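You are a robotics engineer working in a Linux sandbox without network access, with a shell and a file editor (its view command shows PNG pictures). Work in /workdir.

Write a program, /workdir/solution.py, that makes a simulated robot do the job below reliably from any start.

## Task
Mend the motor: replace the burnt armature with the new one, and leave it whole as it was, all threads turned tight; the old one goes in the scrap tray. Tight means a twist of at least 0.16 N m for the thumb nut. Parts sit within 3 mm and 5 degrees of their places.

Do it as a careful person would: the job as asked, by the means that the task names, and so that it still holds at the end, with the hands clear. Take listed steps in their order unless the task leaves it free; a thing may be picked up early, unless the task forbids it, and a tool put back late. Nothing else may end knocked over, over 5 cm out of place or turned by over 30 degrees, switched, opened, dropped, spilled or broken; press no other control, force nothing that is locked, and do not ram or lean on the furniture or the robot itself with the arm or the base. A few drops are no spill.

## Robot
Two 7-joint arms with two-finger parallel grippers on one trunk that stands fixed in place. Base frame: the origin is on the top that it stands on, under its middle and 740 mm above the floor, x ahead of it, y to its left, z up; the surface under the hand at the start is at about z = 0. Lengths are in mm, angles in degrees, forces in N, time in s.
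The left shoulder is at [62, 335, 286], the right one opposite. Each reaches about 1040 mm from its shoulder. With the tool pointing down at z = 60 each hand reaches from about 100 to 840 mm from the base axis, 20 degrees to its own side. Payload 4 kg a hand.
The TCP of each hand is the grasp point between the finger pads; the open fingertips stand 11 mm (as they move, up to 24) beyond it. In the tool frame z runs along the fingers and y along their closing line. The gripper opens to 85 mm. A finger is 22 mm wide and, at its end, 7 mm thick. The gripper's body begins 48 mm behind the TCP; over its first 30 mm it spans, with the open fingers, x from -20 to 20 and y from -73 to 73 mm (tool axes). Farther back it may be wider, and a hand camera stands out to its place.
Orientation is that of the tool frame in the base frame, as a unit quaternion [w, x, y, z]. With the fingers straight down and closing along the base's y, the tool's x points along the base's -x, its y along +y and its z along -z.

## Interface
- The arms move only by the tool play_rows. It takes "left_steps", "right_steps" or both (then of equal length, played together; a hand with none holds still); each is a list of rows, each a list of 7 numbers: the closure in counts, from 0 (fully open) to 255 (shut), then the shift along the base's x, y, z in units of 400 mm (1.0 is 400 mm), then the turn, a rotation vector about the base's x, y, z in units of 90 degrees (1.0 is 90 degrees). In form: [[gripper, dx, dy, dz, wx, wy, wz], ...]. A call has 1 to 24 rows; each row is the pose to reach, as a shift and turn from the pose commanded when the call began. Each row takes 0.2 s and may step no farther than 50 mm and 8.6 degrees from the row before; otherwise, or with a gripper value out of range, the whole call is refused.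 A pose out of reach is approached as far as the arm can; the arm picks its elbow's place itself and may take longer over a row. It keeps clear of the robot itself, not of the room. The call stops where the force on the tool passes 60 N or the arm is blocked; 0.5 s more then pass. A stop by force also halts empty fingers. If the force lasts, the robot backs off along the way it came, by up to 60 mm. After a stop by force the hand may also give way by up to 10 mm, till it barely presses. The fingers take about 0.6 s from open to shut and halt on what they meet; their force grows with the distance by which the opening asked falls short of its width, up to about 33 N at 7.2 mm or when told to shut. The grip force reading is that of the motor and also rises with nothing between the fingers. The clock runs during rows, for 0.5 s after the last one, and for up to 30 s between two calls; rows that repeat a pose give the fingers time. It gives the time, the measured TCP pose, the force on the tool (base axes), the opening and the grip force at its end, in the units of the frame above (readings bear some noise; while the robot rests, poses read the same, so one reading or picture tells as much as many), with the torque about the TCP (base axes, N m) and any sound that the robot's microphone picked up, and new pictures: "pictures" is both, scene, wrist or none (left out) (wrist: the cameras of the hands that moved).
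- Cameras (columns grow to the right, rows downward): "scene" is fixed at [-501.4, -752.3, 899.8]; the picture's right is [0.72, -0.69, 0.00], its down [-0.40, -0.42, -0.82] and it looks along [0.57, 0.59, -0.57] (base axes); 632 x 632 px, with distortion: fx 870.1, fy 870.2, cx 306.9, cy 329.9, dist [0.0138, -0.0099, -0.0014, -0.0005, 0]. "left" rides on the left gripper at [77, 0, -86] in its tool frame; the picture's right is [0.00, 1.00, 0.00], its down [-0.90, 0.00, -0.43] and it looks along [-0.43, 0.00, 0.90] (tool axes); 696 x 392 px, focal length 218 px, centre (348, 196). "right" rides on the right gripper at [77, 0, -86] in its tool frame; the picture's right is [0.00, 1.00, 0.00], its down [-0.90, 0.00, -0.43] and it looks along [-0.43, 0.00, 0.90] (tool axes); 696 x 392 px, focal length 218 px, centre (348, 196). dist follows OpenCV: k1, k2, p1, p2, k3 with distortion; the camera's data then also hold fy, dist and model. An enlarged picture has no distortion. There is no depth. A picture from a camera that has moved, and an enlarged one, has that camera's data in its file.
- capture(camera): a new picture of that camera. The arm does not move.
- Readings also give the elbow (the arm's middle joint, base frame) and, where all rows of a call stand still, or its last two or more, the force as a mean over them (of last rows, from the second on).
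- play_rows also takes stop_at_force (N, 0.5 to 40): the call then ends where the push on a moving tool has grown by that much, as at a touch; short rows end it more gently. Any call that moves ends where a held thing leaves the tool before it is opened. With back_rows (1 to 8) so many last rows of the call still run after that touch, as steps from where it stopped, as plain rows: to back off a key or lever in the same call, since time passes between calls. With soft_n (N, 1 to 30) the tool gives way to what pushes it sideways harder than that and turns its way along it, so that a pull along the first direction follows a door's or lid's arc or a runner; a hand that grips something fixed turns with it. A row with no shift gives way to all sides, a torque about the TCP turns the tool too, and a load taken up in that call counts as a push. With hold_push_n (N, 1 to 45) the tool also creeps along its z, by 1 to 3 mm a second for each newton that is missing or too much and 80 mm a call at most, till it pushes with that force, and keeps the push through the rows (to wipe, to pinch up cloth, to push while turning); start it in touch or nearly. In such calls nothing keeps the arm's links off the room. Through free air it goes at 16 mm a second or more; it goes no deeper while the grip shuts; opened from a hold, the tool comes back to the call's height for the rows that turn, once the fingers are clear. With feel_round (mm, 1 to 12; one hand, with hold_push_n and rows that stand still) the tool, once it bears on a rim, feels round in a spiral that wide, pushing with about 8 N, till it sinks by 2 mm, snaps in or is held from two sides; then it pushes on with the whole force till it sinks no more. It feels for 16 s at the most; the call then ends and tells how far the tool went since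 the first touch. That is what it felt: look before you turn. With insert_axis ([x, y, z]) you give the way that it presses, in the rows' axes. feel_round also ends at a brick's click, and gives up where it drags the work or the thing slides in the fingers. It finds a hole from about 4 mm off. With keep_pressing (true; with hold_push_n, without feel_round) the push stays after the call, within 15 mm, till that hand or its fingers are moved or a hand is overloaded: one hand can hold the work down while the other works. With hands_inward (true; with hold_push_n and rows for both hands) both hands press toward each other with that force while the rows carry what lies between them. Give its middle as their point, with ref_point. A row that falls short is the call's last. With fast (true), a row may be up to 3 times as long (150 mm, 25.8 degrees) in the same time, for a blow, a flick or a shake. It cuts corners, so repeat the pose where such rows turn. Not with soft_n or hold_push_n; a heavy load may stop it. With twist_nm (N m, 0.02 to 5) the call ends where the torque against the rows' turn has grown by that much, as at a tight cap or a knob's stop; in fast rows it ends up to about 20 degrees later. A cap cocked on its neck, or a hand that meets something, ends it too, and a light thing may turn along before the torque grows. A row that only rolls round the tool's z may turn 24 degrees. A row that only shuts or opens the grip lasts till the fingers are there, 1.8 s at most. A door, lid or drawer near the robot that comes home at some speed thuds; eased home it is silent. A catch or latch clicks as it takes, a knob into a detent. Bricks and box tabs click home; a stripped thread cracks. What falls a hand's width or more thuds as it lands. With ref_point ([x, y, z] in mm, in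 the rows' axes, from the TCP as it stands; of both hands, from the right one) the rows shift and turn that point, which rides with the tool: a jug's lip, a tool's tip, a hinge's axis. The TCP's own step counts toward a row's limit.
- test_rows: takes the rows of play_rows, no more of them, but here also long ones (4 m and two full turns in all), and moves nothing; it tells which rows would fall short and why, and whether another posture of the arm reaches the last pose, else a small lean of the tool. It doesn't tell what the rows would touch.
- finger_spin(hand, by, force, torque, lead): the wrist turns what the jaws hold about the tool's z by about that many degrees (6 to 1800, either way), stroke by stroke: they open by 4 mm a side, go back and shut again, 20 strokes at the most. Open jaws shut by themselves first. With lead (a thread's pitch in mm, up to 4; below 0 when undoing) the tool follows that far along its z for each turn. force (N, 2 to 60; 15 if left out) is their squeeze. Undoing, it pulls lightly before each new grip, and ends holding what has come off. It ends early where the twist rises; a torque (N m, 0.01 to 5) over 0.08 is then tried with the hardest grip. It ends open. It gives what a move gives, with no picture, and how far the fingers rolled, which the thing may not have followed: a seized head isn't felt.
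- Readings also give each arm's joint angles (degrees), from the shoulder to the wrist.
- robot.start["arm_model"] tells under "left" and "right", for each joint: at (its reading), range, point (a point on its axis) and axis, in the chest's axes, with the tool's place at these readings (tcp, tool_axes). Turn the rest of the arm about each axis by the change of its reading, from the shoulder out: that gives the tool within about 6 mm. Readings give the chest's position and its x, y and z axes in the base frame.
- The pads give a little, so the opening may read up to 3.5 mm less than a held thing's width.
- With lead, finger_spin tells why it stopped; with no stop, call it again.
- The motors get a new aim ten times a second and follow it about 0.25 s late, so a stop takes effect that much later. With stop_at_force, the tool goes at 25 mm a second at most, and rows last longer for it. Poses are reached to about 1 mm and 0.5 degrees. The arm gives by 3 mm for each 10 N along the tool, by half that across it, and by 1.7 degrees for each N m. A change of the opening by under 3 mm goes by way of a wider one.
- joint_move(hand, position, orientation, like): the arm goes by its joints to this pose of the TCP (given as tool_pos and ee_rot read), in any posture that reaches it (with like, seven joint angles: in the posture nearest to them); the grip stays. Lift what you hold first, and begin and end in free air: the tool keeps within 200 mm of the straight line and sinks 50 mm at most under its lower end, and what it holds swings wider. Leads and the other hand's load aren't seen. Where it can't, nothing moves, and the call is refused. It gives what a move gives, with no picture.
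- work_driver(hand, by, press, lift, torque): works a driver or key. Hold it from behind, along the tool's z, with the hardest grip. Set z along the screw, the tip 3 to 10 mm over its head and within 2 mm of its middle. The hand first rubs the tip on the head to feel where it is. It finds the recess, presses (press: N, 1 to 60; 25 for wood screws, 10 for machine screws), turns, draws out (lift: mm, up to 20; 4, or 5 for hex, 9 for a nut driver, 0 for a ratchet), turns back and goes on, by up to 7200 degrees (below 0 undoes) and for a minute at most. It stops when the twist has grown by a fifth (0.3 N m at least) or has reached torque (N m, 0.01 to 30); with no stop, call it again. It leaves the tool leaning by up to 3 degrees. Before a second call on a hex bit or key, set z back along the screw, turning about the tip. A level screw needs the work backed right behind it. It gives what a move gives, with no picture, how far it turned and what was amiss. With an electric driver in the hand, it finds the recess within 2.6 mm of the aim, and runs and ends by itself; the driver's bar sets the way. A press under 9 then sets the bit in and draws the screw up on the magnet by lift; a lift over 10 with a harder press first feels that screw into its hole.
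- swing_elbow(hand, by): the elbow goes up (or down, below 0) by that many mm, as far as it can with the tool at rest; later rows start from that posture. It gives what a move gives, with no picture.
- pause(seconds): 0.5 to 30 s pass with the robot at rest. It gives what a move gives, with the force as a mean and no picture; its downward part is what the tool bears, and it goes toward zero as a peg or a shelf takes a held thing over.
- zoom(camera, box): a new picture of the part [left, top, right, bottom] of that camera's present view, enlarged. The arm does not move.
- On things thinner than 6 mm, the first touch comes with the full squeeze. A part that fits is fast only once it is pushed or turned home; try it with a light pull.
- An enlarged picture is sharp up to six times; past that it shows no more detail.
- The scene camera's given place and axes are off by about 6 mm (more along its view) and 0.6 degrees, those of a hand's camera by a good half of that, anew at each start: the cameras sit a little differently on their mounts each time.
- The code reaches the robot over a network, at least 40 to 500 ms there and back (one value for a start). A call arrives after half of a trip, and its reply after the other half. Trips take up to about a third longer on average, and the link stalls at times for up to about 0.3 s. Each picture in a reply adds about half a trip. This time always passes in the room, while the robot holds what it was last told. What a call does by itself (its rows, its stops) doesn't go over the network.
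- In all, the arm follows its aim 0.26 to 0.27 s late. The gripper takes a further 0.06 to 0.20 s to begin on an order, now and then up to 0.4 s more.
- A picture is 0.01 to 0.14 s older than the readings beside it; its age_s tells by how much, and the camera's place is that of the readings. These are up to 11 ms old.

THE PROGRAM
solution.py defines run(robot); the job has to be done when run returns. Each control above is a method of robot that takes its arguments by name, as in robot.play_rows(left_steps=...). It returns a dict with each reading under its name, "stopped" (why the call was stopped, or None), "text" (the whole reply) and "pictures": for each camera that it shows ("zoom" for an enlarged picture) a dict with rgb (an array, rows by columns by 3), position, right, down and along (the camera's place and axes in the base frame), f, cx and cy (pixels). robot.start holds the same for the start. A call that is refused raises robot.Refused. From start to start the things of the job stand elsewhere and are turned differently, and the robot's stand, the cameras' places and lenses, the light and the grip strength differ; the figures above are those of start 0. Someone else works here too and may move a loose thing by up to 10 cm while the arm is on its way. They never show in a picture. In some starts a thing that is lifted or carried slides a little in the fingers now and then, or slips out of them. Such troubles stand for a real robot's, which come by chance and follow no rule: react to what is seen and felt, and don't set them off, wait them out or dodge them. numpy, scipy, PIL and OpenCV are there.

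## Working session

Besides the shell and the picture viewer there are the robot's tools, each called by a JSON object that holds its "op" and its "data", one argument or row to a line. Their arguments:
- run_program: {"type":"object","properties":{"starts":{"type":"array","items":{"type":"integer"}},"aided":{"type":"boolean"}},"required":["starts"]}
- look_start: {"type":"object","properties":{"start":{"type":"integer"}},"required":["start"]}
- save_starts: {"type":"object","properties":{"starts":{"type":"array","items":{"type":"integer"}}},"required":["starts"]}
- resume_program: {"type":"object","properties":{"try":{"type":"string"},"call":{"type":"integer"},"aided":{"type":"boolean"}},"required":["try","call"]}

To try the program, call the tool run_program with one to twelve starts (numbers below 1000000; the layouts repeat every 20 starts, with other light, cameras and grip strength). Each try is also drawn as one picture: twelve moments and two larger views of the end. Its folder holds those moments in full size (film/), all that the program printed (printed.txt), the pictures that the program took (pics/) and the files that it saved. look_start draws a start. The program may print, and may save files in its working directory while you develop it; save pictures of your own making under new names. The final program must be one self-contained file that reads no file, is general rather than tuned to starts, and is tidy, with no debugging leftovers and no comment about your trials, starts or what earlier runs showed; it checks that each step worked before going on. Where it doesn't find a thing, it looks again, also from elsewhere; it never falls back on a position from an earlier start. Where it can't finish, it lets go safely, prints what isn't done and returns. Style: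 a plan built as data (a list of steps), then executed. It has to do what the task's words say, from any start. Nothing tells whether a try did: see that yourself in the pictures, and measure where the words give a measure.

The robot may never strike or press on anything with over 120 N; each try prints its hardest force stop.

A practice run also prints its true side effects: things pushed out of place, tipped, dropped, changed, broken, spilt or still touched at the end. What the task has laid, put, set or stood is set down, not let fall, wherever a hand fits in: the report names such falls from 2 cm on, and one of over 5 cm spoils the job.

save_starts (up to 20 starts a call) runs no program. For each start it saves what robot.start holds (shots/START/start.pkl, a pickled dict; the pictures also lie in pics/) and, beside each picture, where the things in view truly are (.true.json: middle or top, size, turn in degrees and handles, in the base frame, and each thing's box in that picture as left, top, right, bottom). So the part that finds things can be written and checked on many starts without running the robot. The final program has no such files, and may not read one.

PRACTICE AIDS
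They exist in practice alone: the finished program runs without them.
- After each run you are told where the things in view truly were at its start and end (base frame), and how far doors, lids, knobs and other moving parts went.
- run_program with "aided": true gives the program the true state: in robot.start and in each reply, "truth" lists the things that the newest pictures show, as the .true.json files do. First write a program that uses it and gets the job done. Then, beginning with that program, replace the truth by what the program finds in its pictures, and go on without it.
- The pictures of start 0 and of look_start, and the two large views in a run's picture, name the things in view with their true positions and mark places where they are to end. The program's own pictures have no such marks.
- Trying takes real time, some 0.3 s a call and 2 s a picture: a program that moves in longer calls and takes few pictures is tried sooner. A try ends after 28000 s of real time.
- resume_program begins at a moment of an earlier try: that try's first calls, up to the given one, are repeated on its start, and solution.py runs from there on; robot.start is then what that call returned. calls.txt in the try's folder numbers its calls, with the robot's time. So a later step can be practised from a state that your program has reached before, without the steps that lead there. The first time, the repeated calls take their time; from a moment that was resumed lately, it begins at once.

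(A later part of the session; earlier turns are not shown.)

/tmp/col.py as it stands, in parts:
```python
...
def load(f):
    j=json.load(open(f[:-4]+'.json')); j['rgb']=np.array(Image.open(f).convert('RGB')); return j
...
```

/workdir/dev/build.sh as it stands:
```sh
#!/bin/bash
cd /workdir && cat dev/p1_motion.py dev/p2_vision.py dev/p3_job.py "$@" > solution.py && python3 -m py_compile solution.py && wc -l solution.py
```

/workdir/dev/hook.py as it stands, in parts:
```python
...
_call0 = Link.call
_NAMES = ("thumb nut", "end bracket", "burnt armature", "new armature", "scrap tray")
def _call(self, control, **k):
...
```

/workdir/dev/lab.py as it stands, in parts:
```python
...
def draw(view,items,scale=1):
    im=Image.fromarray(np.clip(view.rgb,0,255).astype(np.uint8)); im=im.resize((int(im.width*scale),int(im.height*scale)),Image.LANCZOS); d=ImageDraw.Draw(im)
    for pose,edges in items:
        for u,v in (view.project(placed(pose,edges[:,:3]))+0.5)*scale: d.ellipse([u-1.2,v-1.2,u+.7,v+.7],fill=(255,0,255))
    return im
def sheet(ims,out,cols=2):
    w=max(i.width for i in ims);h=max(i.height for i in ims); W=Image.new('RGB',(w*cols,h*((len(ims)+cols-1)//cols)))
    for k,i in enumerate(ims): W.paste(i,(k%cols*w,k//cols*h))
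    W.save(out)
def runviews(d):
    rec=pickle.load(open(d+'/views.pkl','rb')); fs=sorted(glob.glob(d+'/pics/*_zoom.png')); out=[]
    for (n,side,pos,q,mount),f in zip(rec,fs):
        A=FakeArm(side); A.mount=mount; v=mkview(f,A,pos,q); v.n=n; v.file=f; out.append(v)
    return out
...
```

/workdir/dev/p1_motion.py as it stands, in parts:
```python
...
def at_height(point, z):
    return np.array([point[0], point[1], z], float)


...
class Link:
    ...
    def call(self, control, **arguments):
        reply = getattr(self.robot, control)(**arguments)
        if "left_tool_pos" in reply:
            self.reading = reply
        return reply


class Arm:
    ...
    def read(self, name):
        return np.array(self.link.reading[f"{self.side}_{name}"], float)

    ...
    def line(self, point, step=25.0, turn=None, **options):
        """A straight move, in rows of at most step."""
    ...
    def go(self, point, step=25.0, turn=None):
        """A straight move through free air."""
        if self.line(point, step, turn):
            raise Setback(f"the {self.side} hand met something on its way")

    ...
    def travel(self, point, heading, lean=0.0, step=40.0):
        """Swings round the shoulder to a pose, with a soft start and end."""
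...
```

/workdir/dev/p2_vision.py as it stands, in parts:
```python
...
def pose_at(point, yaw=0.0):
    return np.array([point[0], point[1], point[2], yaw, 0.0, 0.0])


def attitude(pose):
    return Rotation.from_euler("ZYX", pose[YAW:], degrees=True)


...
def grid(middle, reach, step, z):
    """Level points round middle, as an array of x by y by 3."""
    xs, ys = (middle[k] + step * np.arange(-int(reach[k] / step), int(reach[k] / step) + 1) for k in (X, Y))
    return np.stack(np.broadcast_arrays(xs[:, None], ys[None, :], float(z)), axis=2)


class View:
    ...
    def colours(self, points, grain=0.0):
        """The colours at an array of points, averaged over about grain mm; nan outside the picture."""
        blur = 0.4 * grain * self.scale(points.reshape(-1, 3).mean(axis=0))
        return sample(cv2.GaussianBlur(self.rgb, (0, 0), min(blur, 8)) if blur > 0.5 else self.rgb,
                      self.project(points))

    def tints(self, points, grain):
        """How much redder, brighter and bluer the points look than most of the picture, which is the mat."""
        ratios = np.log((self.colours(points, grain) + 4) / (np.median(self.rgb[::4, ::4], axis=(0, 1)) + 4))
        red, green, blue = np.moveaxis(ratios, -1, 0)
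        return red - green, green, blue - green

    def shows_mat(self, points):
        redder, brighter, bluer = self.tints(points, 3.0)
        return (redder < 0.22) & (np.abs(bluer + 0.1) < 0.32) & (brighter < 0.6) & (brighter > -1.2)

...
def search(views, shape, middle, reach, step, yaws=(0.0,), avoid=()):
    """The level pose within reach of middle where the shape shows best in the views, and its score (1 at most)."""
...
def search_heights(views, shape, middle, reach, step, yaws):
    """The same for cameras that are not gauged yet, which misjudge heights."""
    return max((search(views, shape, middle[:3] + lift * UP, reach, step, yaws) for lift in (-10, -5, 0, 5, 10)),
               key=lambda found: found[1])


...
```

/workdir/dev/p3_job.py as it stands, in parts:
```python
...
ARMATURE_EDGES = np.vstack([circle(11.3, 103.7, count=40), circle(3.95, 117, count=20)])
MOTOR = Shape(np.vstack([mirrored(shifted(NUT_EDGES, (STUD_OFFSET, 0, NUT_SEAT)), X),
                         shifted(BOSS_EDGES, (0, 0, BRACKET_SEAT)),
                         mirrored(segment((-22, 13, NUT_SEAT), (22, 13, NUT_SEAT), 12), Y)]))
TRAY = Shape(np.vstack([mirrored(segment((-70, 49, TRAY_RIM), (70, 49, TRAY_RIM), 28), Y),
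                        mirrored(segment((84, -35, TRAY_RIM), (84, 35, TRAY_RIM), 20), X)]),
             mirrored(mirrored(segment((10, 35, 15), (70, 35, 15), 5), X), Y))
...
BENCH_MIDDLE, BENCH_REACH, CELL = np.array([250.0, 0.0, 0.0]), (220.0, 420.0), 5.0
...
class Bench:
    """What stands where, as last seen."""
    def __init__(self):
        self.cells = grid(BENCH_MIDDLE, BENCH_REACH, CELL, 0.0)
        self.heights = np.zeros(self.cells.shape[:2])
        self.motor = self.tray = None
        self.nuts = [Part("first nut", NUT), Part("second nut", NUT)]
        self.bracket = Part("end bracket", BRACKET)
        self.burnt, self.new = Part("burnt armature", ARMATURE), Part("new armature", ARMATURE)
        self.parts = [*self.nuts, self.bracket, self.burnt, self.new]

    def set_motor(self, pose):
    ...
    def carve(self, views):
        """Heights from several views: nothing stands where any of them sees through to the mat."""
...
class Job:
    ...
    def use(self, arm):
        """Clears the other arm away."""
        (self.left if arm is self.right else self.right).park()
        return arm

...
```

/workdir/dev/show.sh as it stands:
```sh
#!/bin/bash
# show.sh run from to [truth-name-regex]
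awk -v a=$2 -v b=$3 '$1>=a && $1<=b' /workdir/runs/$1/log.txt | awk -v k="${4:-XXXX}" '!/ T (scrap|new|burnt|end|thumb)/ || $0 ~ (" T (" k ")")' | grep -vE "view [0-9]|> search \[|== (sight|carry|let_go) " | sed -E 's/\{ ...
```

```bash
cd /workdir && cat > /tmp/hm.py <<'E'
import sys
exec(open('/workdir/dev/lab.py').read())
ims=[]
for d in sys.argv[1:]:
    V=runviews('/workdir/runs/'+d)
    big=[v for v in V if abs(v.tcp[2]-340)<8 and v.arm.side=='right'][3:6]
    b=Bench(); 
    m,_=search_heights(big, MOTOR, BENCH_MIDDLE, BENCH_REACH, 2.0, np.arange(84, 97, 4)); b.set_motor(pose_at(at_height(m,0),m[3]))
    b.tray,_=search(big, TRAY, BENCH_MIDDLE, BENCH_REACH, 2.0, np.arange(0, 180, 4))
    b.carve(big)
    G=grid(BENCH_MIDDLE,BENCH_REACH,1.25,0)
    top=np.nan_to_num(np.nanmean([v.colours(G) for v in big],axis=0))
    h=cv2.applyColorMap(np.clip(b.heights,0,255).astype(np.uint8),cv2.COLORMAP_JET)[...,::-1]
    h=cv2.resize(h,top.shape[1::-1],interpolation=cv2.INTER_NEAREST)
    ims+= [Image.fromarray(top.astype(np.uint8)[::-1,::-1]),Image.fromarray(h[::-1,::-1])]
sheet(ims,'/workdir/pics/hm.png',2)
E
python3 /tmp/hm.py 017_start49 017_start51 017_start41 2>&1 | tail -3
```

```text
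/tmp/hm.py:12: RuntimeWarning: Mean of empty slice
  top=np.nan_to_num(np.nanmean([v.colours(G) for v in big],axis=0))
```

View /workdir/pics/hm.png

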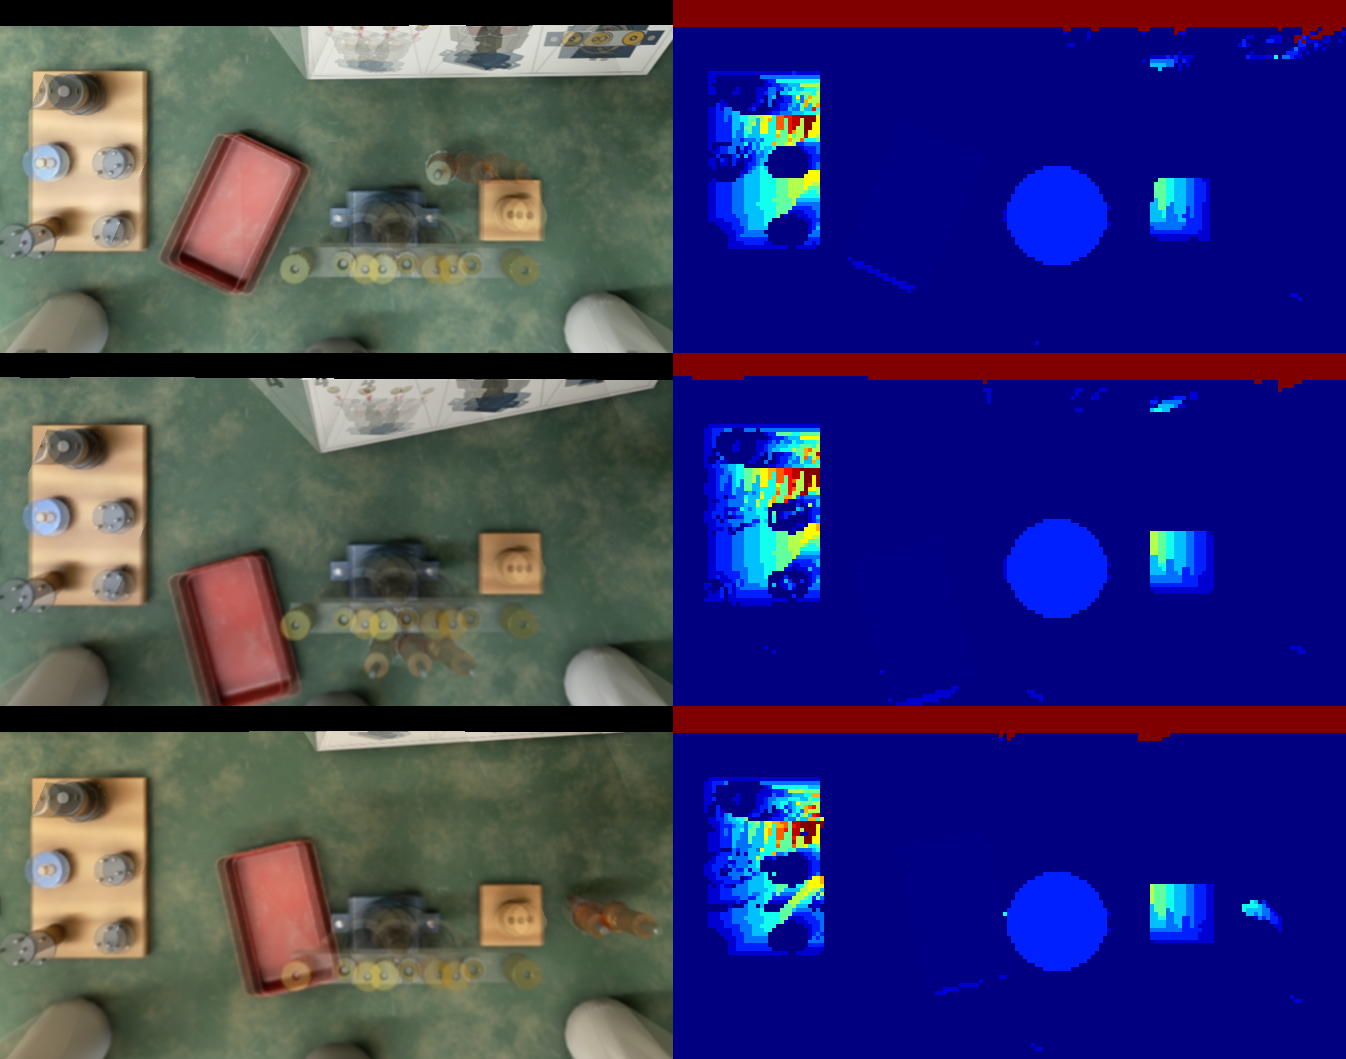

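```bash
cd /workdir && cat > /tmp/ms.py <<'E'
import sys
exec(open('/workdir/dev/lab.py').read())
import matplotlib; matplotlib.use('Agg'); import matplotlib.pyplot as plt
def truth(s):
    out={}
    for f in glob.glob(f'/workdir/shots/{s%20}/pics/*.true.json'):
        j=json.load(open(f))
        for t in (j if isinstance(j,list) else j.get('things',j)): out.setdefault(t['name'],t)
    return out
runs=sorted(glob.glob('/workdir/runs/017_*')+glob.glob('/workdir/runs/016_*'))
fig,ax=plt.subplots(4,7,figsize=(21,12)); ax=ax.ravel()
for k,d in enumerate(runs):
    s=int(d.split('start')[1]); T=truth(s); V=runviews(d)
    big=[v for v in V if abs(v.tcp[2]-340)<8 and v.arm.side=='right'][3:6]
    L=T['motor leaflet']; lp=pose_at([*L['centre'][:2],0],L['yaw'])
    G=grid(BENCH_MIDDLE,(190,330),4,0).reshape(-1,3)
    loc=attitude(lp).inv().apply(G-lp[:3])
    leaf=(np.abs(loc[:,0])<195)&(loc[:,1]>-88)
    ok=(loc[:,1]<-105)&(G[:,0]>290)&(G[:,1]<200)&(np.linalg.norm(G[:,:2]-T['new armature']['centre'][:2],axis=1)>80)&(np.linalg.norm(G[:,:2]-T['scrap tray']['top'][:2],axis=1)>110)
    ok|=(G[:,0]<130)&(G[:,0]>70)&(G[:,1]<-150)&(G[:,1]>-240)&(np.linalg.norm(G[:,:2]-T['new armature']['centre'][:2],axis=1)>130)
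    for v in big:
        r,g,b=[a.ravel() for a in v.tints(G[None],3.0)]
        ax[2*k].plot(r[leaf],b[leaf],'r.',ms=1); ax[2*k].plot(r[ok],b[ok],'g.',ms=1)
        ax[2*k+1].plot((r+b)[leaf],g[leaf],'r.',ms=1); ax[2*k+1].plot((r+b)[ok],g[ok],'g.',ms=1)
    ax[2*k].set_xlim(-.3,.6); ax[2*k].set_ylim(-.4,.6); ax[2*k].set_title(f'{s} r,b'); ax[2*k].grid()
    ax[2*k+1].set_xlim(-.4,1); ax[2*k+1].set_ylim(-1,1.2); ax[2*k+1].set_title('r+b,g'); ax[2*k+1].grid()
plt.tight_layout(); plt.savefig('/workdir/pics/ms.png',dpi=80)
E
python3 /tmp/ms.py 2>&1 | tail -3
```

```text
    import matplotlib; matplotlib.use('Agg'); import matplotlib.pyplot as plt
    ^^^^^^^^^^^^^^^^^
ModuleNotFoundError: No module named 'matplotlib'
```

View /workdir/pics/ms.png

```text
The path /workdir/pics/ms.png does not exist. Please provide a valid path.
```

```bash
cd /workdir && cat >> dev/lab.py <<'E'
def truth(s):
    out={}
    for f in sorted(glob.glob(f'/workdir/shots/{s%20}/pics/*.true.json')):
        j=json.load(open(f))
        for t in (j if isinstance(j,list) else j.get('things',j)): out.setdefault(t['name'],t)
    return out
def scatter(sets,xl,yl,title,S=220):
    im=Image.new('RGB',(S,S),'white'); d=ImageDraw.Draw(im)
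    fx=lambda x:(x-xl[0])/(xl[1]-xl[0])*S; fy=lambda y:S-(y-yl[0])/(yl[1]-yl[0])*S
    for g in np.arange(-2,2,.2): d.line([fx(g),0,fx(g),S],fill=(0,0,0) if abs(g)<1e-6 else (215,215,215)); d.line([0,fy(g),S,fy(g)],fill=(0,0,0) if abs(g)<1e-6 else (215,215,215))
    for x,y,c in sets:
        for a,b in zip(x,y):
            if np.isfinite(a+b): d.point((fx(a),fy(b)),fill=c)
    d.text((2,2),title,fill=(0,0,255)); d.rectangle([0,0,S-1,S-1],outline=(0,0,0)); return im
E
cat > /tmp/ms.py <<'E'
import sys
exec(open('/workdir/dev/lab.py').read())
runs=sorted(glob.glob('/workdir/runs/017_*')+glob.glob('/workdir/runs/016_*'))[2:]
ims=[]
for k,d in enumerate(runs):
    s=int(d.split('start')[1]); T=truth(s); V=runviews(d)
    big=[v for v in V if abs(v.tcp[2]-340)<8 and v.arm.side=='right'][3:6]
    L=T['motor leaflet']; lp=pose_at([*L['centre'][:2],0],L['yaw'])
    G=grid(BENCH_MIDDLE,(190,330),4,0).reshape(-1,3)
    loc=attitude(lp).inv().apply(G-lp[:3])
    leaf=(np.abs(loc[:,0])<195)&(loc[:,1]>-88)
    ok=(loc[:,1]<-105)&(G[:,0]>290)&(G[:,1]<200)&(np.linalg.norm(G[:,:2]-T['new armature']['centre'][:2],axis=1)>80)&(np.linalg.norm(G[:,:2]-T['scrap tray']['top'][:2],axis=1)>110)
    ok|=(G[:,0]<130)&(G[:,0]>70)&(G[:,1]<-150)&(G[:,1]>-240)&(np.linalg.norm(G[:,:2]-T['new armature']['centre'][:2],axis=1)>130)
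    A=[];B=[]
    for v in big:
        r,g,b=[a.ravel() for a in v.tints(G[None],3.0)]
        A+=[(r[leaf],b[leaf],'red'),(r[ok],b[ok],'green')]; B+=[((r+b)[leaf],g[leaf],'red'),((r+b)[ok],g[ok],'green')]
    ims+=[scatter(A,(-.3,.6),(-.4,.6),f'{s} r,b'),scatter(B,(-.4,1),(-1,1.2),'r+b,g')]
sheet(ims,'/workdir/pics/ms.png',6)
E
python3 /tmp/ms.py 2>&1 | tail -3
```

```text
(no output)
```

View /workdir/pics/ms.png

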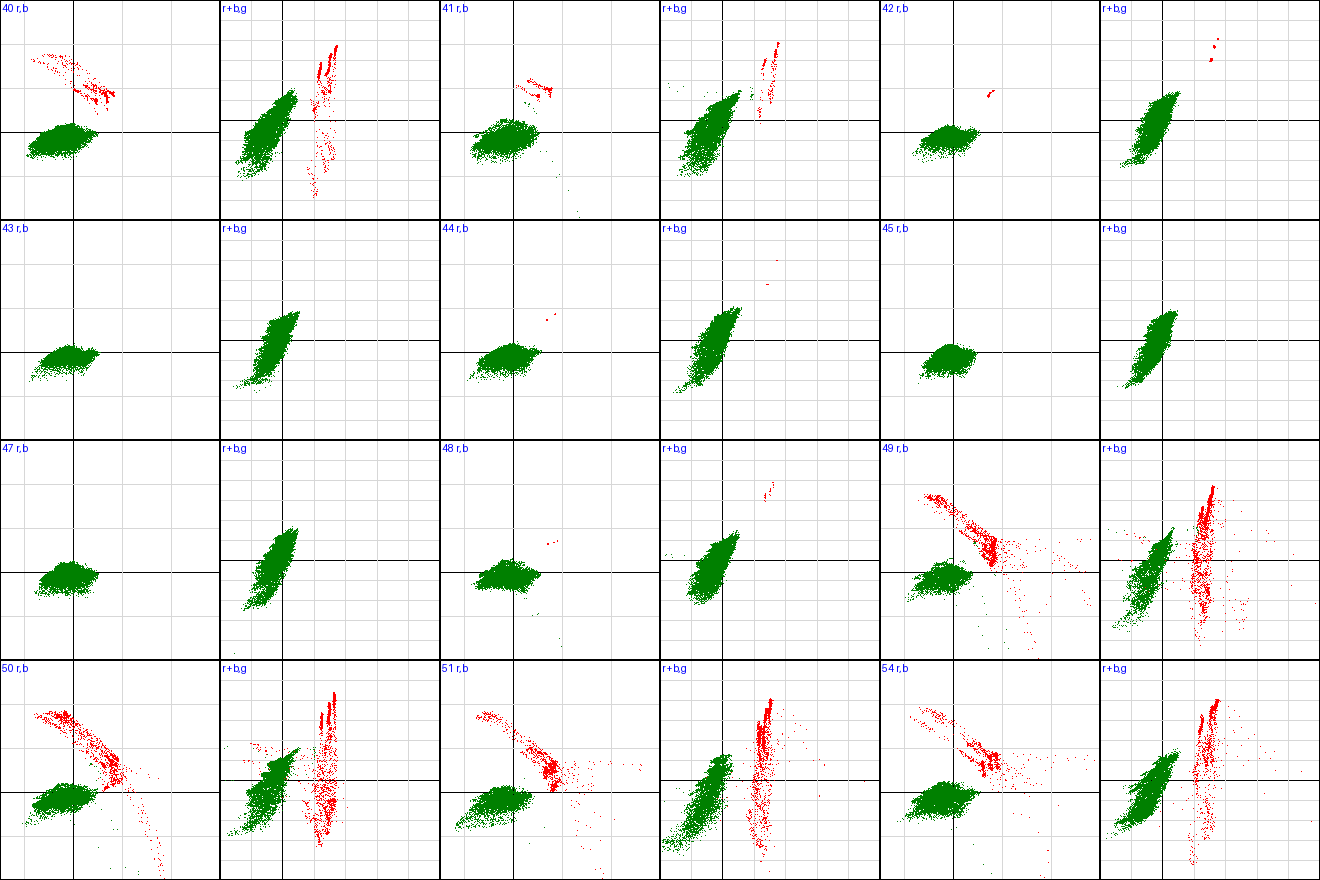

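```bash
cd /workdir && python3 - <<'E'
p='dev/p2_vision.py'; s=open(p).read()
s=s.replace("return (redder < 0.22) & (np.abs(bluer + 0.1) < 0.32) & (brighter < 0.6) & (brighter > -1.2)","return (redder < 0.17) & (redder + bluer < 0.14) & (bluer > -0.25) & (brighter < 0.5) & (brighter > -1.2)")
open(p,'w').write(s)
E
python3 /tmp/hm.py 017_start49 017_start51 017_start41 2>&1 | tail -1; W=200 dev/show.sh 017_start41 34 60 new | tail -22; grep "> search \[" runs/017_start41/log.txt | tail -4
cat > /tmp/v41.py <<'E'
exec(open('/workdir/dev/lab.py').read())
V=runviews('/workdir/runs/017_start41')[-3:]
sheet([draw(v,[(pose_at((227,-288,0)),ARMATURE_EDGES[::4])],0.6) for v in V],'/workdir/pics/a.png',3)
print([v.rgb.shape for v in V])
E
python3 /tmp/v41.py
```

```text
  top=np.nan_to_num(np.nanmean([v.colours(G) for v in big],axis=0))
 50 111.9 T new armature [227, -288, 59] -142.0 0
 51 114.5 r 6 [250.9, 171.3, 339.9] F [-0.1, -0.7, -0.7] T [-0.01, 0.05, -0.02] gap 85.1 0.1 J [63, 33, -13, 56, 7, 92, -74] 
 51 114.5 T new armature [227, -288, 59] -142.0 0
 52 114.5 T new armature [227, -288, 59] -142.0 0
 52 114.5 == spot_part ['', 'new armature']
 53 117.5 r 2 [251.4, 171.1, 381.1] F [-0.1, -0.1, -0.4] T [0.03, 0, -0.02] gap 85.1 0.0 J [64, 33, -13, 48, 7, 99, -73] 
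 53 117.5 T new armature [227, -288, 59] -142.0 0
 53 117.5 !! survey Refused('it found no way there; nothing moved')
 53 117.5 == recover []
 53 117.5 == survey ['new armature']
 54 121.1 joint r 0 [252.7, -170.2, 380.1] F [0.3, 0.3, 0.5] T [0.01, 0.03, -0.01] gap 85.1 0.0 J [37, -9, -2, 101, -0, 88, -39] 
 54 121.1 T new armature [227, -288, 59] -142.0 0
 55 122.3 r 2 [253.2, -169.6, 339] F [0.5, 0.4, 0.3] T [-0.01, 0.03, 0.01] gap 85.1 0.0 J [37, -8, -2, 108, -0, 80, -39] 
 55 122.3 T new armature [227, -288, 59] -142.0 0
 56 122.3 T new armature [227, -288, 59] -142.0 0
 57 125.1 r 7 [251.8, 0.2, 339.3] F [0.7, -0.3, -0.7] T [-0.03, -0.02, -0.04] gap 85.1 0.1 J [49, 10, -13, 89, 2, 81, -62] 
 57 125.1 T new armature [227, -288, 59] -142.0 0
 58 125.1 T new armature [227, -288, 59] -142.0 0
 59 127.6 r 6 [251.8, 172.6, 340.3] F [-1, -0.2, 0] T [-0.02, 0.01, -0.02] gap 85.1 0.1 J [62, 33, -13, 56, 7, 92, -74] 
 59 127.6 T new armature [227, -288, 59] -142.0 0
 60 127.6 T new armature [227, -288, 59] -142.0 0
 60 127.6 == spot_part ['', 'new armature']
  52  114.5    > search [[214.0, 66.0, 0.0, 12.0, 0.0, 0.0], 0.89]
  52  114.5    > search [[227.5, -288.0, 0.0, 0.0, 0.0, 0.0], 0.31]
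  60  127.6    > search [[214.0, 66.0, 0.0, 12.0, 0.0, 0.0], 0.89]
  60  127.6    > search [[227.5, -288.0, 0.0, 0.0, 0.0, 0.0], 0.31]
[(392, 696, 3), (392, 696, 3), (392, 696, 3)]
```

View /workdir/pics/hm.png

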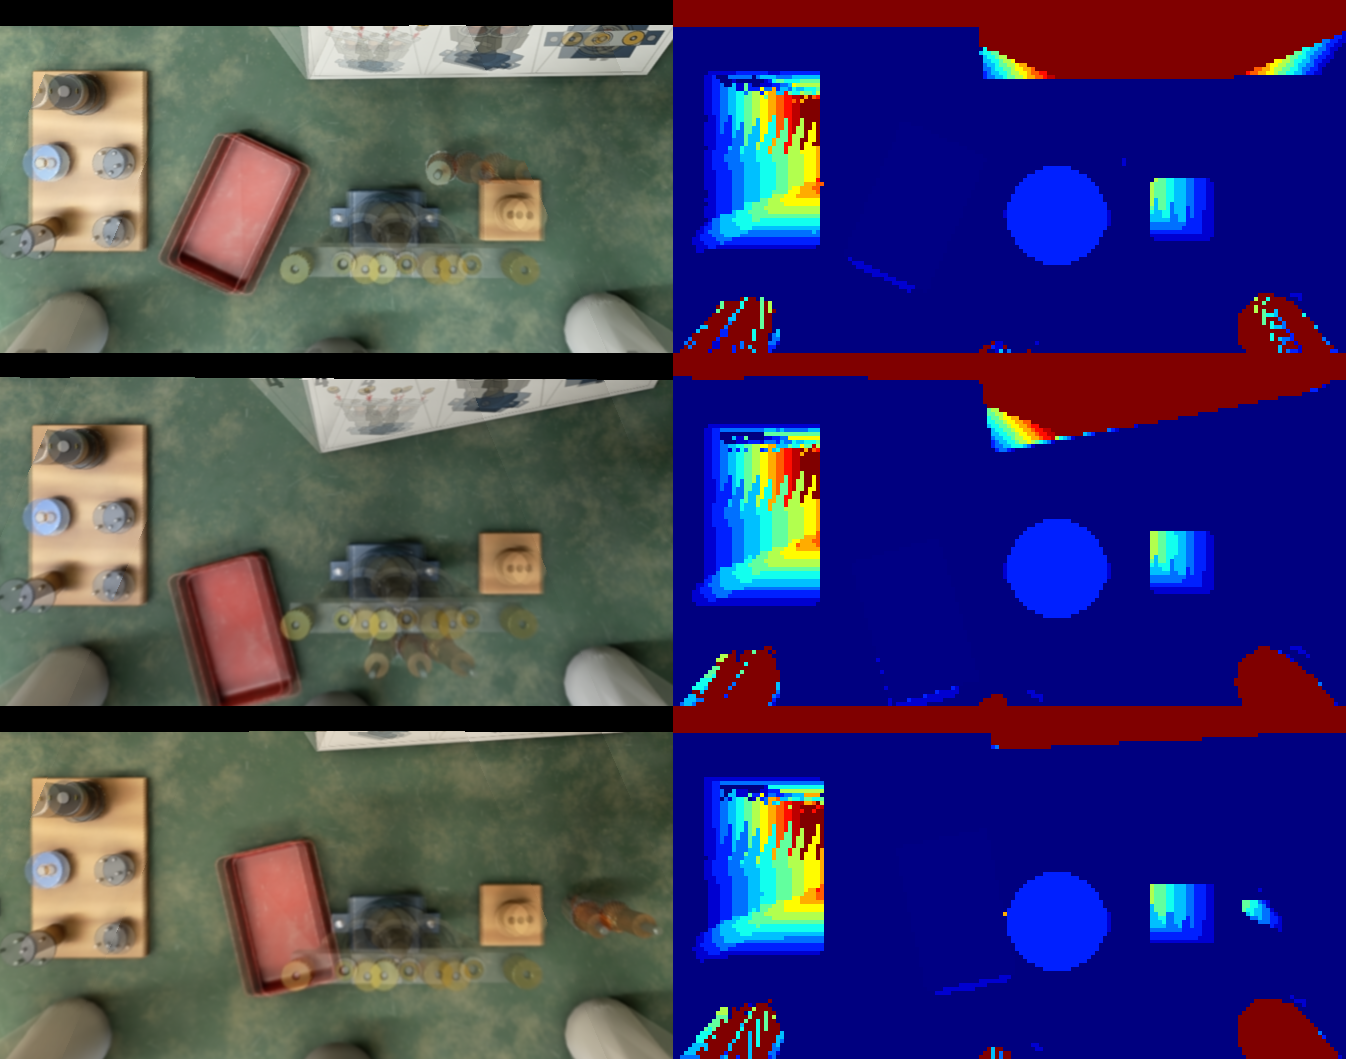

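View /workdir/pics/a.png

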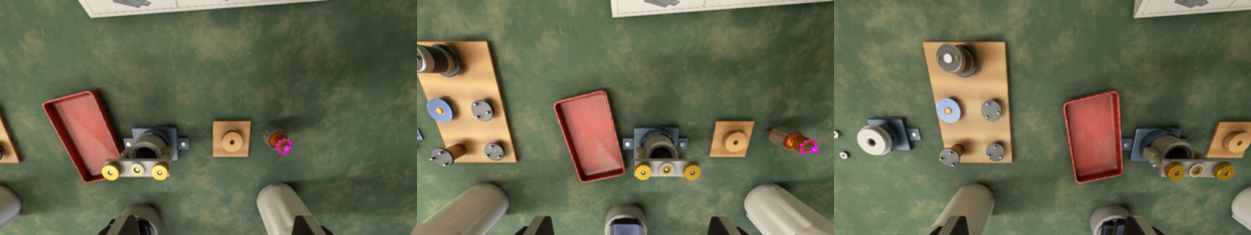

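```bash
cd /workdir && cat > dev/slides.py <<'E'
import re,sys,numpy as np
for d in sys.argv[1:]:
    L=open(d+'/log.txt').read().split('\n'); held=None; tcp=None; out=[]; gap=None
    for l in L:
        m=re.search(r'== lift \[.(\w+).*, .(.*).\]',l)
        if m:
            held=m[2]; out=[]; n0=l.split()[0]
        m=re.search(r'play_ (\w) \d+.*?\[(.*?)\] F .* gap (\S+) (\S+)',l)
        if m: tcp=np.array(eval(m[2])); gap=float(m[3]); n=l.split()[0]
        m=re.search(r' T (.*) \[(.*?)\] (\S+) (\S+)',l)
        if m and held and m[1].split()[-1]==held.split()[-1] and (m[1]==held or 'nut' in held) and l.split()[0]==n:
            c=np.array(eval(m[2]))-tcp
            if np.hypot(*c[:2])<(25 if 'nut' in held else 50) and gap<28 and (not out or out[-1][0]!=n): out.append((n,*c,float(m[4])))
        if held and re.search(r'== (let_go|recover)|== way_into',l):
            a=np.array([o[1:] for o in out])
            if len(a):
                dev=np.abs(a[:,:3]-a[0,:3]).max()
                if dev>2.2 or a[:,3].max()>2 or np.abs(a[:,:2]).max()>2: print(d[-7:],n0,held,' '.join('%s(%.0f,%.0f,%.0f|%.0f)'%o for o in out))
            held=None
E
python3 dev/slides.py runs/016_* runs/017_* | cut -c1-330; W=330 dev/show.sh 017_start42 160 200 new | grep -B8 -A8 "left the" | head -40
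```

```text
start40 221 first nut 222(-7,4,-183|0)
start42 191 new armature 192(0,4,-171|0)
 188 449.9 T new armature [190, -197, 59] 88.0 0
 189 450.6 l 1 [189.6, -197, 111.9] F [0, -0.1, -0.6] T [0.01, -0.03, 0.05] gap 38.6 0.1 J [63, 45, -24, 81, 20, 58, -16] 
 189 450.6 T new armature [190, -197, 59] 88.0 0
 190 451.6 l 1 [189.6, -197, 111.9] F [-0.5, 0, -0.5] T [0, -0.02, -0.02] gap 26.7 0.0 J [63, 45, -24, 81, 20, 58, -16] 
 190 451.6 T new armature [190, -197, 59] 88.0 0
 191 452.6 l 1 [189.7, -197, 111.9] F [0, -0.4, 0.4] T [0.03, 0.03, 0.01] gap 22.5 30.6 J [63, 45, -24, 81, 20, 58, -16] 
 191 452.6 T new armature [190, -197, 59] 88.0 0
 191 452.6 == lift ['left', 'new armature']
 192 454.4 l 7 [189, -197.7, 229.8] F [0, 0.7, 0.2] T [-0.02, -0.01, 0.03] gap 0.0 25.3 J [63, 38, -26, 71, 16, 74, -13] stopped in row 7 (left hand): the held thing left the tool; the commanded pose is now the 
 192 454.4 T new armature [189, -194, 59] 92.0 0
 192 454.4 !! lift Setback('the left hand met something on its way')
 192 454.4 !! take Setback('the left hand met something on its way')
 192 454.4 !! seat Setback('the left hand met something on its way')
 192 454.4 == recover []
 193 455.4 r 1 [463.5, -401.1, 379.9] F [-0.1, -0.7, 0.1] T [-0.03, 0.03, -0.03] gap 46.9 0.0 J [-8, 13, 3, 78, -1, 89, 1] 
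 193 455.4 T new armature [189, -194, 59] 92.0 0
 194 456.9 l 5 [189.2, -198.3, 271.5] F [0.1, -0.5, 0.5] T [0.04, 0, -0.02] gap 0.0 25.0 J [63, 36, -26, 66, 15, 81, -12] 
```

```bash
cd /workdir && sed -i 's/if dev>2.2 or/z0={"nut":-21,"bracket":-18,"armature":-53}[held.split()[-1]]\n                if np.abs(a[:,2]-z0).max()>1.8 or dev>1.8 or/' dev/slides.py && python3 dev/slides.py runs/016_* runs/017_* | cut -c1-330; W=400 dev/show.sh 017_start40 219 223 thumb; grep -h "left the tool" runs/*/calls.txt | head; sed -n 190,194p runs/017_start42/calls.txt | cut -c1-600
```

```text
start32 72 first nut 73(-1,0,-21|0) 74(-0,0,-21|0) 75(0,1,-21|0) 77(1,1,-21|0) 78(1,0,-21|0) 79(0,1,-21|0)
start40 221 first nut 222(-7,4,-183|0)
start42 75 first nut 76(1,0,-23|0) 77(1,-0,-23|0) 78(0,-1,-23|0) 80(-1,-1,-24|0) 81(-0,-1,-23|0) 82(0,-1,-23|0)
start42 114 second nut 115(1,1,-22|0) 116(0,0,-21|0) 117(-0,-1,-22|0) 118(-1,-1,-21|0) 120(-1,-1,-22|0) 121(-0,-0,-22|0) 122(-1,-0,-22|0)
start42 191 new armature 192(0,4,-171|0)
start44 306 second nut 307(-0,-1,-21|0) 308(0,-1,-22|0) 310(0,-1,-23|0) 311(-0,-1,-22|0) 312(-1,-0,-22|0) 313(-0,-0,-22|0)
start45 234 first nut 235(-1,-0,-19|1) 236(0,0,-20|0) 238(0,0,-20|0) 239(-0,-0,-20|0) 240(-0,-0,-20|0)
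start48 109 second nut 110(-0,0,-22|0) 111(-1,0,-22|0) 112(0,-0,-24|0) 113(1,0,-23|0) 115(0,-0,-23|0) 116(0,-0,-24|0) 117(0,0,-24|0)
start48 156 burnt armature 157(0,-1,-55|0) 158(1,-1,-55|0)
start50 151 burnt armature 152(0,0,-55|1) 153(-0,1,-56|1)
start54 121 second nut 122(0,0,-22|1) 123(1,1,-22|1) 124(0,-0,-23|1) 126(1,-0,-24|0) 127(1,-0,-24|0) 128(1,-0,-23|0)
 219 544.7 r 1 [330.4, 20.6, 28.2] F [0.4, 0.1, 0] T [0, 0.03, 0.01] gap 39.7 0.1 J [41, 42, -16, 106, 20, 34, -10] 
 219 544.7 T thumb nut [330, -125, 7] 16.0 0
 219 544.7 T thumb nut [330, 20, 7] 154.0 0
 220 545.9 r 1 [330.2, 19.9, 27.9] F [-0.4, -0.1, 0.7] T [-0.03, -0.02, 0] gap 27.8 0.1 J [41, 42, -16, 107, 20, 34, -10] 
 220 545.9 T thumb nut [330, -125, 7] 16.0 0
 220 545.9 T thumb nut [330, 20, 7] 154.0 0
 221 547.4 r 1 [330.2, 19.9, 27.8] F [-0.8, -0.8, -0.4] T [0.02, 0.05, -0.02] gap 24.3 40.1 J [41, 42, -16, 107, 20, 34, -10] 
 221 547.4 T thumb nut [330, -125, 7] 16.0 0
 221 547.4 T thumb nut [330, 20, 7] 154.0 0
 221 547.4 == lift ['right', 'first nut']
 222 550.1 r 7 [331.2, 18.1, 189.6] F [-0.6, 0.3, -0.1] T [-0.01, 0, -0.04] gap 0.0 28.4 J [36, 27, -23, 97, 12, 58, -3] stopped in row 7 (right hand): the held thing left the tool; the commanded pose is now the ['heard: thud']
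 222 550.1 T thumb nut [330, -125, 7] 16.0 0
 222 550.1 T thumb nut [324, 22, 7] 171.0 0
 222 550.1 !! lift Setback('the right hand met something on its way')
 222 550.1 !! take Setback('the right hand met something on its way')
 222 550.1 !! seat Setback('the right hand met something on its way')
 222 550.1 == recover []
 223 551.1 r 1 [331.2, 18.1, 189.4] F [-0.2, 1, 0] T [0, -0.04, 0] gap 0.0 28.3 J [36, 27, -23, 97, 12, 58, -3] 
 223 551.1 T thumb nut [330, -125, 7] 16.0 0
 223 551.1 T thumb nut [324, 22, 7] 171.0 0
190 451.6 s play_rows
191 452.6 s play_rows
192 454.4 s play_rows
193 455.4 s play_rows
194 456.9 s play_rows
```

```bash
cd /workdir && cat > dev/t_swing.py <<'E'

def run(robot):
    job = Job(robot)
    def show(a, tag): print(tag, a.side, a.pos, a.read("joint angles"), a.read("elbow"), job.link.reading["time"])
    for a in (job.right, job.left):
        show(a, "start")
        r = job.link.call("swing_elbow", hand=a.side, by=300); show(a, "swung"); print(r["text"][-300:] if a is job.right else "", r["stopped"])
    job.left.travel(np.array([466, 406, 380.]), 10); show(job.left, "parked")
    a = job.right
    for k in range(3):
        a.travel(np.array([200, 90, 250.]), 180); a.travel(np.array([300, -260, 250.]), -60); a.travel(np.array([200, -60, 250.]), -50); show(a, "moved")
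    a.travel(np.array([200, -60, 250.]), 60); show(a, "moved")
    r = job.link.call("swing_elbow", hand=a.side, by=300); show(a, "swung"); print(r["text"][-200:])
    a.aim, a.aim_turn = a.pos, a.turn
    a.go(a.aim + [0, 0, 10]); show(a, "next")
    r = job.link.call("swing_elbow", hand=a.side, by=300); show(a, "swung again"); print(r["text"][-200:])
E
dev/build.sh dev/t_swing.py
```

```text
1059 solution.py
```

{"op": "run_program", "data": {
  "starts": [1],
  "aided": true
}}

```text
start 1: the program ran to its end; ended at 81 s after 22 calls; force stops 0; side effects: none; picture: runs/018_start1/film.png
truly, at the start (base frame, mm): new armature middle [227.0, -288.0, 59.0], turned -142.0 degrees; end bracket middle [200.0, -60.0, 129.0], turned -90.0 degrees; thumb nut middle [200.0, -24.0, 139.0], turned -90.0 degrees; thumb nut middle [200.0, -96.0, 139.0], turned -90.0 degrees; burnt armature middle [200.0, -60.0, 75.0], turned -90.0 degrees; scrap tray top [212.0, 68.0, 4.0], turned -77.0 degrees; motor leaflet middle [522.0, -180.0, 133.0], turned -87.0 degrees; wooden armature block middle [210.0, -215.0, 14.0], turned -90.0 degrees; drill motor middle [350.0, 305.0, 53.0], turned 90.0 degrees; planet carrier middle [270.0, 265.0, 28.0], turned 140.0 degrees; scrap tray middle [212.0, 68.0, 14.0], turned -77.0 degrees
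truly, at the end (base frame, mm): new armature middle [227.0, -288.0, 59.0], turned -142.0 degrees; end bracket middle [200.0, -60.0, 129.0], turned -90.0 degrees; thumb nut middle [200.0, -24.0, 139.0], turned -90.0 degrees; thumb nut middle [200.0, -96.0, 139.0], turned -90.0 degrees; burnt armature middle [200.0, -60.0, 75.0], turned -90.0 degrees; scrap tray top [212.0, 68.0, 4.0], turned -77.0 degrees; scrap tray middle [212.0, 68.0, 14.0], turned -77.0 degrees; wooden armature block middle [210.0, -215.0, 14.0], turned -90.0 degrees; gearbox leaflet middle [549.0, 480.0, 133.0], turned -90.0 degrees; drill motor middle [350.0, 305.0, 53.0], turned 90.0 degrees; motor leaflet middle [522.0, -180.0, 133.0], turned -87.0 degrees; planet carrier middle [190.0, 265.0, 28.0], turned 115.0 degrees; planet carrier middle [270.0, 265.0, 28.0], turned 140.0 degrees; thrust washer middle [270.0, 345.0, 27.0], turned 90.0 degrees; ring gear middle [335.0, 605.0, 22.0], turned 90.0 degrees; wooden parts board middle [270.0, 305.0, 28.0], turned -90.0 degrees
start right [ 349.4 -298.9  351.2] [109.  -31.9  64.8 102.5  28.5  92.  133.1] [ 136.9 -534.   644.5] 0.0
swung right [ 349.5 -298.9  351.1] [ 76.5  -9.7  61.1 102.5   8.6  82.3 163.1] [  53.9 -397.   701.4] 2.2
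er_gap: 85.0
right_gripper_force: 0.1
right_joint angles: [76.5, -9.7, 61.1, 102.5, 8.6, 82.3, 163.1]
right_elbow: [53.9, -397.0, 701.4]
right hand out of reach, approached as far as the arm can: row 1
chest position: [0.2, -0.1, 285.7]
chest axes: [[1.0, 0.0, 0.0], [0.0, 1.0, 0.0], [0.0, 0.0, 1.0]] None
start left [454.8  67.9 365.6] [ 24.   23.2 -15.5  67.3   6.   90.3 141.6] [208.7 268.1 674. ] 2.2
swung left [454.8  67.9 365.7] [ 24.   23.2 -15.5  67.3   6.   90.2 141.6] [208.7 268.1 674. ] 3.2
 None
parked left [465.9 406.  379.9] [ 9.4 14.  27.4 78.1 -6.5 89.5  7.3] [163.4 319.8 692.4] 11.2
moved right [199.5 -60.1 249.5] [128.9  42.6 112.1 115.8 -38.9  84.9 -55.7] [-110.2  -94.8  591.4] 28.8
moved right [200.2 -60.2 249.4] [129.   41.8 111.3 115.6 -38.4  84.3 -56.5] [-106.8  -98.7  595.2] 51.0
moved right [199.8 -60.  250.3] [128.4  44.2 113.3 115.7 -39.6  86.2 -54.5] [-116.4  -88.1  584. ] 73.2
moved right [200.2 -59.9 249.8] [137.5  13.2  89.5 115.7 -14.4  65.1  18.5] [  -9.4 -249.2  692.9] 78.0
swung right [200.1 -59.9 249.8] [136.3  10.1  85.1 115.7 -11.   64.   13.8] [  10.5 -268.5  699.8] 79.2
]
right_elbow: [10.5, -268.5, 699.8]
right hand out of reach, approached as far as the arm can: row 1
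chest position: [0.2, -0.1, 285.7]
chest axes: [[1.0, 0.0, 0.0], [0.0, 1.0, 0.0], [0.0, 0.0, 1.0]]
next right [200.  -59.8 260.3] [139.4   8.5  87.1 114.4  -9.1  65.7  11.6] [  14.2 -277.1  698. ] 80.1
swung again right [200.  -59.9 260.2] [139.3   8.6  87.  114.3  -9.2  65.7  11.7] [  14.4 -280.2  702.8] 81.1
]
right_elbow: [14.4, -280.2, 702.8]
right hand out of reach, approached as far as the arm can: row 1
chest position: [0.2, -0.1, 285.7]
chest axes: [[1.0, 0.0, 0.0], [0.0, 1.0, 0.0], [0.0, 0.0, 1.0]]
```

```bash
cd /workdir; python3 - <<'E'
import re,glob,pickle,numpy as np
for d in sorted(glob.glob('runs/017_*')):
    out=[];cur=None;mx=0;br=None;tr=[];L=open(d+'/log.txt').read().split('\n')
    for i,l in enumerate(L):
        m=re.search(r'== (gauge|survey|unscrew|lay_aside|scrap|seat|tighten|clear) ',l)
        if m:
            if cur: out.append(f'{cur[:3]}{mx:.0f}')
            cur=m[1];mx=0
        m=re.search(r'play_ r .* J \[(.*?)\]',l)
        if m:
            j=eval(m[1]); mx=j[2] if abs(j[2])>abs(mx) else mx
        m=re.search(r'T end bracket \[.*?\] (\S+)',l)
        if m: br=m[1]
        if '== tray_in_place' in l:
            tr+= [re.findall(r'([0-9.]+)\]$',k)[0] for k in L[i:i+12] if '> search' in k][:1]
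    print(d[-2:],br,tr,' '.join(out))
z=[(pickle.load(open(f,'rb'))) for f in glob.glob('shots/*/start.pkl')]
print(np.min([s['right_tool_pos'] for s in z],0),np.max([s['right_tool_pos'] for s in z],0),np.min([s['left_tool_pos'] for s in z],0),np.max([s['left_tool_pos'] for s in z],0))
E
grep -h "> refine" runs/017_*/log.txt | sed -E 's/.* ([0-9.]+)\]$/\1/' | sort -n | awk '{a[int($1*20)]++} END{for(k=0;k<=20;k++) printf "%.2f:%d ", k/20, a[k]; print ""}'
```

```text
40 -90.0 ['0.37', '0.38'] gau-11 gau-39 sur-38 uns-50 lay-18 uns-56 lay-22 lay-36 sur-28 scr-45 sea-48 sea-35 sea-23 sea-27 sea-24 sur-28 tig-49 sea-26 tig-54
41 -90.0 [] gau-12 gau-37 sur-36 sur-13
42 -90.0 ['0.4', '0.49'] gau-13 gau-70 sur-71 uns-63 lay-26 uns-63 lay-35 lay-46 sur-40 scr-36 sea-3 sea3 sea-32 sur-35 sea-31 sea-27 tig-57 sea-25 tig-56
43 -124.0 ['0.47', '0.44'] gau-13 gau-70 sur-71 uns-63 lay-29 uns-66 lay-36 lay-50 sur-39 scr-56 sea-34 sea-26
44 -90.0 ['0.53', '0.45'] gau-13 gau-70 sur-71 uns-63 lay-26 uns-67 lay-44 lay-51 sur-44 scr-35 sea-17 sea-34 sea-29 tig-60 sea-29 tig-59
45 -90.0 ['0.44', '0.36'] gau-14 gau-69 sur-71 uns-63 lay-22 uns-58 lay-27 lay-34 sur-24 scr-35 sea-8 sea-33 sea-26 tig-56 sea-23 tig-54
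47 -90.0 ['0.43', '0.42'] gau-14 gau-69 sur-71 uns-63 lay-28 uns-66 lay-30 lay-41 sur-29 scr-37 sea-32 sea-30 sea-26 tig-56 sea-21 tig-52
48 -90.0 ['0.42', '0.37'] gau-12 gau-64 sur-65 uns-59 lay-26 uns-71 lay-39 lay-55 sur-41 scr-36 sea-23 sea-24 sea-21 tig-52 sea-28 tig-59
49 -90.0 ['0.47', '0.44'] gau-12 gau-41 sur-41 uns-53 lay-21 uns-57 lay-30 lay-41 sur-37 scr-43 sea-24 sea-26 sea-21 tig-49 sea-26 tig-54
50 -90.0 ['0.49', '0.38'] gau-10 gau-39 sur-38 uns-53 lay-23 uns-58 lay-32 lay-34 sur-14 scr-45 sea-38 sea-36 sea-29 tig-49 sea-37 tig-48
51 -90.0 ['0.42', '0.43'] gau-12 gau-41 sur-40 uns-48 lay-17 uns-53 lay-16 lay-27 sur-19 scr-50 sea-19 sea-11 sea-4 tig-48 sea-23 tig-50
54 -90.0 ['0.48', '0.43'] gau-12 gau-64 sur-66 uns-57 lay-25 uns-76 uns-79 lay-60 lay-58 sur-58 scr-55 sea-22 sea-25 sea-24 tig-51 sea-38 tig-49
[ 344.7 -403.2  307.1] [477.3   3.  401.5] [301.   57.9 307.4] [539.2 353.8 407.3]
0.00:0 0.05:0 0.10:0 0.15:0 0.20:0 0.25:1 0.30:1 0.35:0 0.40:0 0.45:0 0.50:0 0.55:0 0.60:0 0.65:0 0.70:7 0.75:25 0.80:49 0.85:74 0.90:92 0.95:57 1.00:11 
```

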